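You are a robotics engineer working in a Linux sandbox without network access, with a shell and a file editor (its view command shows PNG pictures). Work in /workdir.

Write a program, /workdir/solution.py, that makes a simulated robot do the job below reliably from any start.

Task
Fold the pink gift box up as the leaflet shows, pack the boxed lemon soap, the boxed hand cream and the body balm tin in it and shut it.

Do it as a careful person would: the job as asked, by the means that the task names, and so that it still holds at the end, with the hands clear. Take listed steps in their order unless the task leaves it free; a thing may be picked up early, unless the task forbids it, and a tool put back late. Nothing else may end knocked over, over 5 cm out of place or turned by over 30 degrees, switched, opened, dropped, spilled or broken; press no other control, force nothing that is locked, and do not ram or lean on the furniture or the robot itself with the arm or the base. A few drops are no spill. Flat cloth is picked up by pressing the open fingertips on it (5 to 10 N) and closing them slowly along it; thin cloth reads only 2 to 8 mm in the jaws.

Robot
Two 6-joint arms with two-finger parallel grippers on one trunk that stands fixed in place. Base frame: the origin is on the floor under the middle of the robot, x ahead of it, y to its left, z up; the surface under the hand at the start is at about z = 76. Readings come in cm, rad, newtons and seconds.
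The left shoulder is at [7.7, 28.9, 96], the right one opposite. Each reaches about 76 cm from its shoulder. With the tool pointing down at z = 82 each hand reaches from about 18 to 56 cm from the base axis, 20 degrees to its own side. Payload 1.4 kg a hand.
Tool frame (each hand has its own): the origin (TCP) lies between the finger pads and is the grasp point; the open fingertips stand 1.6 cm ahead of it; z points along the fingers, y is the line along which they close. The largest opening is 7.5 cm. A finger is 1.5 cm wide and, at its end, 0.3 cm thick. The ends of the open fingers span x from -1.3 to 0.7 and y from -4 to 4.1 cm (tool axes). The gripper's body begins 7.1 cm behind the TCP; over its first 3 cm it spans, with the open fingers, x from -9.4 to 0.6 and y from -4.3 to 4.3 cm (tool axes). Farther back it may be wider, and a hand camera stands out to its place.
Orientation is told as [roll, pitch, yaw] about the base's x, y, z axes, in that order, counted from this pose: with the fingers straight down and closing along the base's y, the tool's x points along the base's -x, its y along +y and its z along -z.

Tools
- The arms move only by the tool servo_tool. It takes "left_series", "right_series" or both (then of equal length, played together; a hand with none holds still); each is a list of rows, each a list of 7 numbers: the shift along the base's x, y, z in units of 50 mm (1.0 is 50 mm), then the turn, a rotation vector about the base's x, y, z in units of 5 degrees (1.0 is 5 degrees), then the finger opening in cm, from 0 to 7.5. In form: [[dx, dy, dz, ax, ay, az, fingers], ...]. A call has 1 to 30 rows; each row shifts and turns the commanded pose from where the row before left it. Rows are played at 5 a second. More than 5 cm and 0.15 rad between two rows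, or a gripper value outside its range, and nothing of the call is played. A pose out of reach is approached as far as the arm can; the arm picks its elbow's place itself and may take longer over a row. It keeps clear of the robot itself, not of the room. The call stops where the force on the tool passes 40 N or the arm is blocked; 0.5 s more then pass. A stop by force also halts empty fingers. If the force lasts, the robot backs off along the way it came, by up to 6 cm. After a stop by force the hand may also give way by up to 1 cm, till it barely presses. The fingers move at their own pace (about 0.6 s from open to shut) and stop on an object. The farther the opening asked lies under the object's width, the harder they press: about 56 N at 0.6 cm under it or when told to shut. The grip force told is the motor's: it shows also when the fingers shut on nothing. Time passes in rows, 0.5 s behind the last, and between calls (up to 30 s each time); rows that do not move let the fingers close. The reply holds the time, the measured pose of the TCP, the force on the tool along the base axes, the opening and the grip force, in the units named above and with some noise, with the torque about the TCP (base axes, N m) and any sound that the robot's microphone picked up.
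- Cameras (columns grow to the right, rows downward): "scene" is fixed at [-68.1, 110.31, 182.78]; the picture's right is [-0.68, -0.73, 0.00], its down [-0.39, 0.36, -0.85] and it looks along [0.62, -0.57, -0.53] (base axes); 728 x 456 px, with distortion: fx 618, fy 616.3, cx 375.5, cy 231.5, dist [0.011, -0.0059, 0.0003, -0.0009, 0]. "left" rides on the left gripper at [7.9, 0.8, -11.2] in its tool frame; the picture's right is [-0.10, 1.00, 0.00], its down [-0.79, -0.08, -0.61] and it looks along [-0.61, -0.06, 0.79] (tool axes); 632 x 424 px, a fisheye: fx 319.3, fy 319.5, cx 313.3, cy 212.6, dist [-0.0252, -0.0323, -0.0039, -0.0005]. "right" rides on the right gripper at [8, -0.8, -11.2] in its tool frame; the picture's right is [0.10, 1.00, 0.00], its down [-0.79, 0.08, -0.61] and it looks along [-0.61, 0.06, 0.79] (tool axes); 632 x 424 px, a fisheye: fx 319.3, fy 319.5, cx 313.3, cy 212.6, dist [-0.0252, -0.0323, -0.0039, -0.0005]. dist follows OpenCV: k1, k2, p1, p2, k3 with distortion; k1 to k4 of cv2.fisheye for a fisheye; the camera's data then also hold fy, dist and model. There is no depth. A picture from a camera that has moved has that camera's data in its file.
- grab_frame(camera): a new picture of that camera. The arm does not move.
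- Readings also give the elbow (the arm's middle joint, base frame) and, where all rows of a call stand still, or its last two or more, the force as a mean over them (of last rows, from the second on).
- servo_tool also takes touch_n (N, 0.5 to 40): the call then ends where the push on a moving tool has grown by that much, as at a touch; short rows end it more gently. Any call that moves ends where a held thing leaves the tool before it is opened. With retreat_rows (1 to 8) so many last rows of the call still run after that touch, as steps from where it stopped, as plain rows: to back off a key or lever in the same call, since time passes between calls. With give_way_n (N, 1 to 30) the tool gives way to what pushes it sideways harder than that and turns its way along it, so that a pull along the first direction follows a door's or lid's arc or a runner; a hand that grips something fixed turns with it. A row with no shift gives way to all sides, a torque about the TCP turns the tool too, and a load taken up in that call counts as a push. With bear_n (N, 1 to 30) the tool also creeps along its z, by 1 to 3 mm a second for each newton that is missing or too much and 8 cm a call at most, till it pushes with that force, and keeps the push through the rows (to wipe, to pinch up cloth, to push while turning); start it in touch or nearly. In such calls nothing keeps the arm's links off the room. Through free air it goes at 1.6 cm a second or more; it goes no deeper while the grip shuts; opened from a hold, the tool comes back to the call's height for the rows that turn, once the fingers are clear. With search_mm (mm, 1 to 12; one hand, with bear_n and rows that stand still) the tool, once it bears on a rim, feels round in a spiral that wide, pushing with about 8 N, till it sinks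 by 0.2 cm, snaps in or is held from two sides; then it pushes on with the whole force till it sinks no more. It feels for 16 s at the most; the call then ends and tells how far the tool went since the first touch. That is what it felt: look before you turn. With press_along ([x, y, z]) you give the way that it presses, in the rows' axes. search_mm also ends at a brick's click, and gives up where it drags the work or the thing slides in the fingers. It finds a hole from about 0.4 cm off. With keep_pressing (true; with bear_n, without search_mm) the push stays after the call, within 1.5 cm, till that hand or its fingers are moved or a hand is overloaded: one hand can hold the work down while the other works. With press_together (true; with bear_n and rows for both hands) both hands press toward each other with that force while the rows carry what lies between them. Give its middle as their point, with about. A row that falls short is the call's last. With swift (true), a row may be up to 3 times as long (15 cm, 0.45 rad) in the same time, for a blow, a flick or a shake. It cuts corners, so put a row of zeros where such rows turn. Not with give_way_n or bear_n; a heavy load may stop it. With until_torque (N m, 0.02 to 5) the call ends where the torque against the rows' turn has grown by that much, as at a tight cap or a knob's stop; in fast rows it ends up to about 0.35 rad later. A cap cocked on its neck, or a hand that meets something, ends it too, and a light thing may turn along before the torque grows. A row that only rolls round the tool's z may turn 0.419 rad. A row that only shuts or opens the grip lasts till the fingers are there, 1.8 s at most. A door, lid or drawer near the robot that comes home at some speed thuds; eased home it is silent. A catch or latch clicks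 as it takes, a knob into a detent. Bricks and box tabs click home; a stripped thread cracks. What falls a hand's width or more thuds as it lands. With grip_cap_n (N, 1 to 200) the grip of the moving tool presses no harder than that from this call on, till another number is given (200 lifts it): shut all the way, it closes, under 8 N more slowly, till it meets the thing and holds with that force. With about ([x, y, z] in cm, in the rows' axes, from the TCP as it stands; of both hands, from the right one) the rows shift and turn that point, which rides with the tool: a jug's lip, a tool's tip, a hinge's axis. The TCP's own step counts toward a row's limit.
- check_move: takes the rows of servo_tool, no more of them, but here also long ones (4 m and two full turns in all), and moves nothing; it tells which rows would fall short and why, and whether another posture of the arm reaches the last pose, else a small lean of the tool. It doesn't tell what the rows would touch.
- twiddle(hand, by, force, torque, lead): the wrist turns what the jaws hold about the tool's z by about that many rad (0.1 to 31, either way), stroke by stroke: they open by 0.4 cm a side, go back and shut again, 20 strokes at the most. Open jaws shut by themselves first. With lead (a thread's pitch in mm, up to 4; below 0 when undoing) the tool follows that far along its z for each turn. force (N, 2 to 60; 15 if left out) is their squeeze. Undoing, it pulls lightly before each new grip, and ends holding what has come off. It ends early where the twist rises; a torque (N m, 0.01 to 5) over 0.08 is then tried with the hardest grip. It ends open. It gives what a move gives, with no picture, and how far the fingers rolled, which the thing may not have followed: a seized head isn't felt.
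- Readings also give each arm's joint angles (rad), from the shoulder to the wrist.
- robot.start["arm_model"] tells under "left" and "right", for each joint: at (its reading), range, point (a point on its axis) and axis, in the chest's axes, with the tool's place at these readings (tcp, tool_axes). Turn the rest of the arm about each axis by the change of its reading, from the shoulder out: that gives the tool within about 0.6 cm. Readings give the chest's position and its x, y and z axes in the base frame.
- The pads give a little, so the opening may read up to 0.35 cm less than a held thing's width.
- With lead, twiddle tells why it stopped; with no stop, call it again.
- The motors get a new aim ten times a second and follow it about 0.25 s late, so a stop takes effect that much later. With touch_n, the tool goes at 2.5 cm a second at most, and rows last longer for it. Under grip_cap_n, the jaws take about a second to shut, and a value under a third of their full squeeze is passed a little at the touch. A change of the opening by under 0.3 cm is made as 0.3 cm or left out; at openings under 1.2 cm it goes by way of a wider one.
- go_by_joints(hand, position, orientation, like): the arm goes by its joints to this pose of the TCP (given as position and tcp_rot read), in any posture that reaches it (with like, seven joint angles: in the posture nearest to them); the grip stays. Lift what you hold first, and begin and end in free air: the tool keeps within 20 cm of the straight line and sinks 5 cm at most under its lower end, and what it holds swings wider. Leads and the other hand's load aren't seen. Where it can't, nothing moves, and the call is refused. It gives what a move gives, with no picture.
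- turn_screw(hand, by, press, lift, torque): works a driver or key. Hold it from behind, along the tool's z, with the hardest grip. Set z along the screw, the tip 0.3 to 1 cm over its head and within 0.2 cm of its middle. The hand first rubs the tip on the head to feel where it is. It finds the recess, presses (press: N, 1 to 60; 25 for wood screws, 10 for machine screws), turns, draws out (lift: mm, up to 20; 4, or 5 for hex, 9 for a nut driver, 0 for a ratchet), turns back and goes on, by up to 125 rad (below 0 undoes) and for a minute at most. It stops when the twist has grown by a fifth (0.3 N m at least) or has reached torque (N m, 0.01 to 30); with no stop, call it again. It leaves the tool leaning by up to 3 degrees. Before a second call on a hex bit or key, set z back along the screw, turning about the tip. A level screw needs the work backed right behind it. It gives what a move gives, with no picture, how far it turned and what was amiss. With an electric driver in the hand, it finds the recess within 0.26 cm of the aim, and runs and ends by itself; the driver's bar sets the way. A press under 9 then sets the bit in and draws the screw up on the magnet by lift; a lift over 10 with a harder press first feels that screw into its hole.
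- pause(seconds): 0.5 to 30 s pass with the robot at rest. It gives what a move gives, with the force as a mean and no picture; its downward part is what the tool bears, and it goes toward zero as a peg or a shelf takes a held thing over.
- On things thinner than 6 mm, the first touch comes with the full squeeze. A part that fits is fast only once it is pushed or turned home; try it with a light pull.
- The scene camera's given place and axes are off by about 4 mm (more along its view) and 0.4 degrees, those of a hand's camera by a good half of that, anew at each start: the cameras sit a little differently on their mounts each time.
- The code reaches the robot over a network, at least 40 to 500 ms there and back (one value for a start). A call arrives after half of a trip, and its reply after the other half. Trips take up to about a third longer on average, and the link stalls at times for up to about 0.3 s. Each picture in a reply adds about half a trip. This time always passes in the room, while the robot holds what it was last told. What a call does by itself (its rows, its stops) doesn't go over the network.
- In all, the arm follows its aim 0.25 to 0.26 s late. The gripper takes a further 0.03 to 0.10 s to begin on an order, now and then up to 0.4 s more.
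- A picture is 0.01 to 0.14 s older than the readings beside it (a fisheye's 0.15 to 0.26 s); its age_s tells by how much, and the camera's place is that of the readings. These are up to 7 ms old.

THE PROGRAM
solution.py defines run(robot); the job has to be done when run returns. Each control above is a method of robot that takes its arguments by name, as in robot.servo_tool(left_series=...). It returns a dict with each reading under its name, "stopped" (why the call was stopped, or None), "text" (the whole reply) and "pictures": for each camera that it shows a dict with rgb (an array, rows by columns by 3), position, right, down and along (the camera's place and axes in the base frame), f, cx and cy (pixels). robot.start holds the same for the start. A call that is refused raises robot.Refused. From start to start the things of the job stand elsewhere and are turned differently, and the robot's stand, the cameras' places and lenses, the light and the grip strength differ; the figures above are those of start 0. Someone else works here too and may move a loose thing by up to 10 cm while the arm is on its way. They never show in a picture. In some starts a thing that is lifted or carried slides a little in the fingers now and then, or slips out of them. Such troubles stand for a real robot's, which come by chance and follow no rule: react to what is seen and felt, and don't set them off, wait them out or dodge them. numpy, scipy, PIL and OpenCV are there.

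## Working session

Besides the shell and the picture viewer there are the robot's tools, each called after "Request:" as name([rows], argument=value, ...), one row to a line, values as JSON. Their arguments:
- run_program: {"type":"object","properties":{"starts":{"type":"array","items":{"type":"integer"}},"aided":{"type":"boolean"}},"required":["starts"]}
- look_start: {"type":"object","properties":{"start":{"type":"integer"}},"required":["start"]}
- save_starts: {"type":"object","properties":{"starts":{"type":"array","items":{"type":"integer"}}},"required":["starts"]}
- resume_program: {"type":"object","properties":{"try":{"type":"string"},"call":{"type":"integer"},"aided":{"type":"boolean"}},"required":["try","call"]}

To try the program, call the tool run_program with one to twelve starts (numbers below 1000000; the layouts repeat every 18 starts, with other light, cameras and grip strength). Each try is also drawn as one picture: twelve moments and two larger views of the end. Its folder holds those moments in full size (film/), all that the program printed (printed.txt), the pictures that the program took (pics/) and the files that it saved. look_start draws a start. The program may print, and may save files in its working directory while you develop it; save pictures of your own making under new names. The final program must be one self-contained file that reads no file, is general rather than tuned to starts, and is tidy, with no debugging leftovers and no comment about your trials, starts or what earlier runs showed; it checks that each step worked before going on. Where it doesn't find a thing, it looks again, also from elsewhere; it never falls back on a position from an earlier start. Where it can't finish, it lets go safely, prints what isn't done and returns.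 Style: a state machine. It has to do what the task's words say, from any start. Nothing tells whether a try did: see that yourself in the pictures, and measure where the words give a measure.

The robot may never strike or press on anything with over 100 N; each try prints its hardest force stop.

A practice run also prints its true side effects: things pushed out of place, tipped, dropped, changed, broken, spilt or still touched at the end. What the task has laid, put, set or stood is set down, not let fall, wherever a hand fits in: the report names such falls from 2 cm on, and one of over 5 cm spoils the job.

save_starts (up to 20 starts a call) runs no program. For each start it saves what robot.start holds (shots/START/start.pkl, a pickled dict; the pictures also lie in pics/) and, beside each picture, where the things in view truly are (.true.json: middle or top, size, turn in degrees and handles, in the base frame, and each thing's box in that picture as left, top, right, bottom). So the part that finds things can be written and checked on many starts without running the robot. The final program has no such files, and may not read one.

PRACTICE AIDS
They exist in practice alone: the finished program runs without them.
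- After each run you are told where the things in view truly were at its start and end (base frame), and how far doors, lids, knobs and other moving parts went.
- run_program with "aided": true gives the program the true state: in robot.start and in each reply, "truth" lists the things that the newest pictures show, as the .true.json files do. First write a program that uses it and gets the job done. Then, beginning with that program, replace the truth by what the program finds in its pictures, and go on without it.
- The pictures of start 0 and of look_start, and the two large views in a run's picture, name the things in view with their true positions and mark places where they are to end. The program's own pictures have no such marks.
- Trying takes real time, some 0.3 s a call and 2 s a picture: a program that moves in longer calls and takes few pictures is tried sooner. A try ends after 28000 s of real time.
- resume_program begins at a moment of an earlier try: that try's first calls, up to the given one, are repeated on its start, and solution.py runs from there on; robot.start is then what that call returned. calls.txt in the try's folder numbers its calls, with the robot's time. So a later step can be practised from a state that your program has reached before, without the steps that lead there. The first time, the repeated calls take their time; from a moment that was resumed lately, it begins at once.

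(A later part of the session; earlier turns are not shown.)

```bash
cd /workdir; ls; wc -l src/*.py; ls runs | tail -20
```

```text
__pycache__
dev
pics
runs
shots
solution.py
src
start0
tab.py
   189 src/a_geom.py
   198 src/b_box.py
   261 src/c_vision.py
   109 src/c_world.py
   393 src/d_robot.py
   350 src/e_fold.py
   154 src/f_lid.py
   136 src/g_pack.py
   393 src/h_job.py
  2183 total
056_start9
057_start0
057_start1
057_start12
057_start3
057_start7
057_start9
058_start0
058_start12
058_start3
058_start5
059_start7
060_start0
060_start1
060_start16
060_start5
060_start9
061_start16
062_start16
063_start5
```

```bash
cd /workdir; cat src/e_fold.py
```

```text
# ---------------------------------------------------------------- holding and moving the box

def finger_toward(R, toward, opening):
    """The inner face of that finger of a hand which lies toward some direction."""
    return np.sign(R[:, 1] @ toward) * opening / 2 * V


def pinch(arm, what):
    arm.grip(SHUT)
    if not arm.holds_card():
        raise Setback(f'the fingers missed the {what}')


def hold_down(arm, u, v, force, R=None):
    """Pin the box to the table with the shut fingertips."""
    if arm.hold != (u, v):
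        R = hand(-90 * SIDE[arm.name], 0, -35 * SIDE[arm.name]) if R is None else R
        arm.bot.other(arm).park()
        arm.rise(9.5 if arm.hold else 0)
        arm.hover(vec(u, v, 10), R, opening=SHUT)
        arm.move(Goal(vec(u, v, 1.2), R), Goal(vec(u, v, .3), R, -force * UP), speed=2.5)
        arm.hold = u, v


def drag_blank(bot, travel):
    """Slide the flat blank under two pressed fingertips, which slip on it for part of their way."""
    R, travel = hand(0, 5), travel @ bot.box.axes
    start = vec(np.clip(-.3 * travel[0], -4, 4), -5 - .3 * travel[1], .27)
    arm = bot.left if bot.box.world(start + travel / 2)[1] > 0 else bot.right
    bot.other(arm).park()
    arm.hover(start + 6 * UP, R, opening=7.)
    arm.follow(Goal(start + UP, R), speed=2, repeats=1)
    arm.move(Goal(start, R, -10 * UP), speed=.5)
    force = 4.5 * unit(travel) - 10 * UP
    arm.move(Goal(start, R, force), Goal(start + travel, R, force), speed=1)
    arm.move(Goal(arm.where(), R), Goal(start + travel + 6 * UP, R), speed=2)
    bot.belief.state[:2] += .6 * (bot.box.axes @ travel)[:2]
    bot.belief.loosen(.5 + .2 * norm(travel), 5)
    arm.glance()


def take_side(arm, su, grasp):
    arm.bot.other(arm).park()
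    arm.rise(9.5 if arm.hold else 0)
    arm.hover(grasp.at + 6 * UP, grasp.R, opening=4.5)
    arm.follow(grasp, speed=2, tolerance=.3, repeats=2)
    pinch(arm, side_name(su))
    arm.hold = 'side'


def shift_box(arm, grasp, pose, tilt=0.):
    """Take the box, held by a side, to a pose."""
    belief, goal = arm.bot.belief, Goal(tilted(tilt, grasp.at), rx(-rad(tilt)) @ grasp.R)
    arm.move(goal)
    belief.state[POSE] = pose
    belief.expect('base', tilt, 2 if tilt else .2)
    arm.move(goal)
    arm.follow(goal, speed=1.5, repeats=1)
    belief.loosen(.7, 3)


def release_side(arm):
    at, R = arm.pose()
    arm.move(Goal(at, R))
    arm.grip(4.)
    arm.rise(9.5)
    arm.bot.belief.loosen(.5, 2)
    arm.glance()


def side_arm(bot, su):
    return bot.right if su == FAR else bot.left


def carry_box(bot, su, pose):
    arm = side_arm(bot, su)
    s = SIDE[arm.name]
    grasp = Goal(vec(SIDE_CREASE * su, 2 * s, 3.4), hand(-90 * s))
    take_side(arm, su, grasp)
    shift_box(arm, grasp, pose)
    release_side(arm)


# ---------------------------------------------------------------- the sides and their ears

def roll_up(arm, edge, out, level, cap, press, angles):
    """Give a flat panel a first bend: one finger presses behind its crease, the other lifts its edge."""
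    axis = np.cross(out, UP)

    def rolled(angle):
        return turn(rad(angle) * axis) @ level

    def heel(opening):
        return finger_toward(level, -out, opening + .54)

    spot, R = edge - 7.07 * out, rolled(-2)
    arm.bot.other(arm).park()
    arm.hover(spot + 6 * UP, R, heel(OPEN), OPEN)
    arm.follow(Goal(spot + 1.2 * UP, R), pad=heel(OPEN), speed=2)
    arm.move(Goal(spot + .27 * UP, R, -6 * UP, -.15 * axis), pad=heel(OPEN), speed=.4)
    spot = arm.where(heel(OPEN))
    arm.move(Goal(spot, R, -press * UP, -.35 * axis), pad=heel(OPEN))
    arm.grip(SHUT, cap, rows=6)
    for angle in angles:
        pad = heel(arm.width if arm.width > 5 else 6.8)
        arm.move(Goal(vec(*arm.where(pad)[:2], spot[2]), rolled(angle), -press * UP, .3 * axis), pad=pad, spin=.03)
    arm.bot.wait(3)
    R = rolled(angles[-1])
    arm.move(Goal(spot + .3 * UP, R), Goal(spot + 6 * UP, R), pad=heel(OPEN), opening=OPEN, speed=2, cap=FULL_GRIP)
    arm.bot.belief.loosen(.4, 1.5)


def hold_for_side(bot, su):
    if su == FAR:
        off_plate = np.clip(bot.box.state[2] - rad(8), 0, rad(14))
        hold_down(bot.left, -2.5, 4, 18, rz(-off_plate) @ hand(-90, 0, -35))
    else:
        hold_down(bot.right, 2.5, -4, 18)


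def room_to_lean(bot):
    """From 0 to 1, as the box stands farther from the robot's own plate."""
    return ramp(bot.box.place[0], 35.5, 39)


def loosen_side(bot, su):
    arm = side_arm(bot, su)
    s = SIDE[arm.name]
    roll_up(arm, vec((SIDE_CREASE + SIDE_HEIGHT) * su, 3.5 * s, 0), su * U, hand(-90 * s), 14, 22, (8, 14, 20))
    bot.belief.expect(side_name(su), max(8, bot.box[side_name(su)] + 3), 5)
    arm.glance()


def lift_side(bot, su):
    """Catch the raised edge of a side with one finger and swing it past upright."""
    arm, out = side_arm(bot, su), su * U
    s = SIDE[arm.name]
    R = hand(-90 * s, -10 if su == FAR else 3 + 7 * room_to_lean(bot), -30 * s)
    pad, crease = finger_toward(R, out, OPEN) + .3 * U, vec(SIDE_CREASE * su, 4 * s, 0)

    def beside(distance, height, force=ZERO):
        return Goal(crease + distance * out + height * UP, R, force)

    hold_for_side(bot, su)
    arm.hover(beside(6, 7).at, R, pad, OPEN)
    arm.follow(beside(6, .8), pad=pad, speed=2, repeats=1)
    arm.move(beside(6, .1, -2 * UP), beside(SIDE_HEIGHT, .1, -5 * out - UP), pad=pad, speed=.5)
    lead = 0.
    for distance, height, lift in ((4.9, 1, 2.6), (4.5, 1.8, 2.4), (3.8, 2.6, 2), (2.9, 3.2, 1.3)):
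        arm.move(beside(distance, height + lead, lift * UP - 4.5 * out), pad=pad, speed=.5)
        lead += .6 * (height - arm.where(pad)[2])
    arm.follow(beside(1, 3.5), beside(0, 3.5), beside(-.8, 3.5), pad=pad)
    arm.move(beside(2, 3.5), beside(5, 5), beside(5, 9), pad=pad)
    bot.belief.expect(side_name(su), 48, 8)
    bot.belief.loosen(.3, 1, 0)
    arm.glance({side_name(su): 15})


def crease_side(bot, su, extra=0.):
    """Press a side far inward for a while, so that it springs back to upright."""
    arm, out, name = side_arm(bot, su), su * U, side_name(su)
    s = SIDE[arm.name]
    R = hand(20, 0, 10) if su == FAR else hand(-90, 15 * room_to_lean(bot), -20)
    above = hand(20, 14, 10) if su == FAR else R
    crease = vec(SIDE_CREASE * su, 3 * s, HALF_CARD)

    def behind(angle, distance=3.9):
        way = polar(out, UP, angle + 90)
        standoff = HALF_CARD + np.abs(way @ R)[:2] @ (.6, .27)
        return crease + distance * polar(out, UP, angle) - standoff * way

    hold_for_side(bot, su)
    start = min(bot.box[name], 75)
    outside = vec(*behind(start - 10, 4.2)[:2], 0) + out
    arm.hover(outside + 8 * UP, above, opening=SHUT)
    arm.move(Goal(outside + 3 * UP, R))
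    arm.follow(*(Goal(behind(a), R) for a in np.linspace(start, 132, 4)), repeats=0)
    arm.move(Goal(behind(143), R, vec(-5.5 * su, -2 * s, -(10 if su == FAR else 15) - extra)), speed=.5)
    bot.wait(6)
    arm.move(*(Goal(behind(a, r), R) for a, r in ((138, 3.9), (122, 4.2), (106, 4.8), (92, 6.5))), Goal(behind(85, 10), above))
    bot.belief.expect(name, 85, 6)
    bot.belief.loosen(.3, 1, 0)
    arm.glance({name: 60}, *({ear_name(su, FRONT): a, ear_name(su, BACK): a} for a in (-12, -36)))


def ear_arm(bot, sv):
    return bot.left if sv == FRONT else bot.right


def turn_ear(bot, su, sv, most, rest=88):
    """Pinch an ear, swing it round to some angle, let the crease settle there and bring it back."""
    arm, name = ear_arm(bot, sv), ear_name(su, sv)
    if bot.box['front wall'] > 45:
        hold_down(bot.left, 0, 3, 15, hand(0, 0, -20))
    else:
        hold_down(bot.other(arm), 0, -11 if sv == FRONT else 12, 20 if sv == FRONT else 15)

    def grasp(angle, distance=4.4):
        crease = vec(SIDE_CREASE * su, EAR_CREASE * sv, 0) + 3.4 * polar(su * U, UP, bot.box[side_name(su)])
        return Goal(crease + distance * polar(sv * V, -su * U, angle), hand((angle - 90) * su * sv))

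    flat = bot.box[name] < 35
    start = (0 if su == FAR else 32) if flat else bot.box[name]
    arm.hover(grasp(0 if flat else start, 4).at + 6 * UP, grasp(start).R, opening=OPEN if flat else 4.)
    if flat:
        arm.follow(Goal(grasp(0, 4).at + .5 * su * U, grasp(start).R), speed=2, tolerance=.4, repeats=2)
        arm.move(grasp(start), speed=.8, opening=SHUT)
    else:
        start = bot.box[name]
        arm.follow(grasp(start), speed=2, repeats=1)
    pinch(arm, name)
    arm.move(*map(grasp, np.linspace(start, most, 12)[1:]))
    bot.wait(4)
    arm.move(*map(grasp, np.linspace(most, rest, 7)[1:]))
    arm.grip(3.)
    arm.move(Goal(grasp(rest).at + 6 * UP, grasp(rest).R), speed=2.5)
    bot.belief.expect(name, 86, 6)
    bot.belief.loosen(.3, 1, 2)
    arm.glance({name: 55})


# ---------------------------------------------------------------- the front wall

FRONT_CREASE = vec(0, 8.65, HALF_CARD)
FRONT_PANELS = ('front wall', 'wall top', 'inner wall')


def rising(angle):
    return polar(V, UP, angle)


def on_inner_wall(wall, bend, distance, u):
    """A point of the inner wall, with the front wall at one angle and the inner wall bent from it by another."""
    return (FRONT_CREASE + u * U + 5.1 * rising(wall) + WALL_TOP * rising(wall + min(.55 * bend, 45 + bend / 4))
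            + distance * rising(wall + bend))


def inner_bend(box):
    return box['wall top'] + box['inner wall']


def expect_front(belief, wall, bend, spread):
    for name, angle in zip(FRONT_PANELS, (wall, .4 * bend, .6 * bend)):
        belief.expect(name, angle, spread)


def loosen_front(bot):
    roll_up(bot.left, vec(-2.5, 19.35, 0), V, hand(), 11, 24, (13, 25))
    bot.belief.expect('inner wall', max(6, bot.box['inner wall'] + 2), 4)
    bot.belief.expect('wall top', None, 2)
    bot.left.glance()


def prefold_front(bot):
    """Slip a finger under the inner wall, pinch it, and bend all three creases of the front."""
    arm, u, opening, R = bot.left, -3, 3.5, hand(0, 0, -35)
    pad, twist = finger_toward(R, V, opening), .22 * U

    def under(wall, depth):
        return Goal(on_inner_wall(wall, 14, 4.93, u) - depth * rising(55), R, 2.2 * rising(wall + 97) - 1.5 * rising(wall + 7))

    def held(wall, bend, force=ZERO, torque=ZERO):
        return Goal(on_inner_wall(wall, bend, 2.5, u), hand(0, 0, wall + bend - 90), force, torque, SHUT)

    hold_down(bot.right, 0, -2, 20)
    arm.hover(vec(u, 21, 5), R, pad, opening)
    arm.follow(Goal(vec(u, 20.4, .45), R), pad=pad, speed=2)
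    arm.move(Goal(vec(u, 19.6, .25), R, -UP), Goal(vec(u, 18.6, .25), R, -3 * V), pad=pad, speed=.5)
    arm.move(under(10, 1.3), under(22, 1.6), under(34, 2.1), under(42, 2.4), pad=pad, speed=.7)
    arm.move(held(42, 14, 2 * rising(140)), speed=.3)
    pinch(arm, 'inner wall')
    arm.move(held(55, 18, torque=twist), held(66, 22, torque=twist))
    bot.wait(3)
    arm.move(held(50, 42, torque=twist), held(30, 72, -2 * UP, twist), held(10, 102, -6 * UP, twist))
    bot.wait(4)
    arm.move(held(20, 82), held(33, 58))
    arm.grip(5.)
    arm.move(Goal(on_inner_wall(33, 58, 7.5, u), hand(0, 0, -10)))
    expect_front(bot.belief, 32, 58, 7)
    arm.glance()


def fork(wall, bend, u, moment):
    """The hand with one finger behind the front wall and the other on the inner wall, which it bends over."""
    crease, distance = FRONT_CREASE + u * U, np.interp(bend, (120, 168), (3, 2.8))
    upper = on_inner_wall(wall, bend, distance, u) + HALF_CARD * rising(wall + bend - 90)
    height = min(3.6, upper[2] - HALF_CARD)
    lower = crease + height * rising(wall) + .2 * rising(wall - 90)
    span, middle = upper - lower, (upper + lower) / 2
    on_upper = moment / (distance + .4) * rising(wall + bend + 90)
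    on_lower = max(0, 20 - np.cross(upper - crease, on_upper)[0]) / height * rising(wall + 90)
    return Goal(middle, hand(0, 0, -deg(np.arctan2(span[2], -span[1]))), on_upper + on_lower,
                np.cross(span / 200, on_upper - on_lower), min(OPEN, norm(span)))


def roll_front(bot):
    """Stand the front wall up and roll the wall top and the inner wall over the ears."""
    arm, u = bot.left, -2.5
    pad, wall, bend = finger_toward(hand(0, 0, -48), V, OPEN), bot.box['front wall'], inner_bend(bot.box)

    def behind(angle, distance, lean, force=0.):
        return Goal(FRONT_CREASE + u * U + distance * rising(angle) + .2 * rising(angle - 90), hand(0, 0, lean),
                    force * rising(angle + 90))

    hold_down(bot.right, 0, -2, 20)
    arm.hover(vec(u, 17, 9), hand(0, 0, -25), pad, OPEN)
    arm.move(Goal(vec(u, 16.5, 4), hand(0, 0, -42)), pad=pad, speed=2)
    arm.follow(behind(wall - 12, 6.2, -48), pad=pad, speed=1.5, repeats=1)
    arm.move(behind(wall - 10, 4.4, -48), pad=pad, speed=.7)
    arm.move(behind(wall + 10, 4.2, -54, 2.5), behind(max(55, wall + 12), 4, -54, 4.5), behind(70, 3.8, -54, 5.5), pad=pad, speed=.6)
    arm.follow(*(behind(angle, 3.6, -54) for angle in (80, 86, 88)), pad=pad, repeats=0)
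    lead = ZERO
    for angle in (np.clip(bend, 55, 66), 70, 80, 90, 100, 110, 120, 132, 144, 156, 168):
        goal = fork(86, angle, u, 22 * ramp(angle, min(bend, 66), min(bend, 66) + 45))
        arm.move(goal._replace(at=goal.at + lead), speed=.5, spin=.06)
        lead = np.clip(lead + .6 * (goal.at - arm.where()) * (V + UP), -3, 3)
    arm.move(Goal(vec(u, 8.35, 2.4), hand(), vec(0, -3, -4), opening=SHUT), speed=.4, spin=.06)
    arm.grip(SHUT, rows=2)
    click_front(bot)


def click_front(bot):
    """With the double wall between the fingers, bear down on its top until the tabs go home."""
    arm, R, bot.heard = bot.left, hand(0, -26), ''
    arm.grip(SHUT, 10, rows=2)
    arm.move(Goal(vec(-4, 8.3, 3.2), hand(0, -12), -3 * U), Goal(vec(-5.5, 8.3, 3.2), R, -3 * U), speed=.6, spin=.06)
    for height, force in ((2.4, 4), (2, 9), (1.6, 15), (1.4, 22)):
        arm.move(Goal(vec(-5.5, 8.3, height), R, -force * UP, .1 * force * V), speed=.4)
    arm.grip(3.)
    arm.move(Goal(vec(-5.5, 8.3, 8), hand(0, -10)))
    arm.move(Goal(vec(0, 9, 10), hand(0, 0, -10)))
    for name, angle in zip(FRONT_PANELS, (90, 78, 102)):
        bot.belief.expect(name, angle, 5)
    bot.belief.loosen(.4, 1.5, 2)
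    arm.glance({'front wall': 50, 'wall top': 40, 'inner wall': 70}, {'front wall': 30, 'wall top': 25, 'inner wall': 35})


def level_wall_top(bot):
    arm, R = bot.left, hand(-90)
    bot.right.park()
    arm.hover(vec(0, 8, 9), R, opening=SHUT)
    arm.follow(Goal(vec(0, 8, 6.2), R))
    arm.move(Goal(vec(0, 8, 5.3), R, -28 * UP), speed=.5)
    arm.move(Goal(vec(0, 8, 9), R))
    bot.belief.expect('wall top', 84, 3)
    bot.belief.expect('inner wall', 96, 3)
    bot.belief.loosen(.4, 1.5)
    arm.glance()
```

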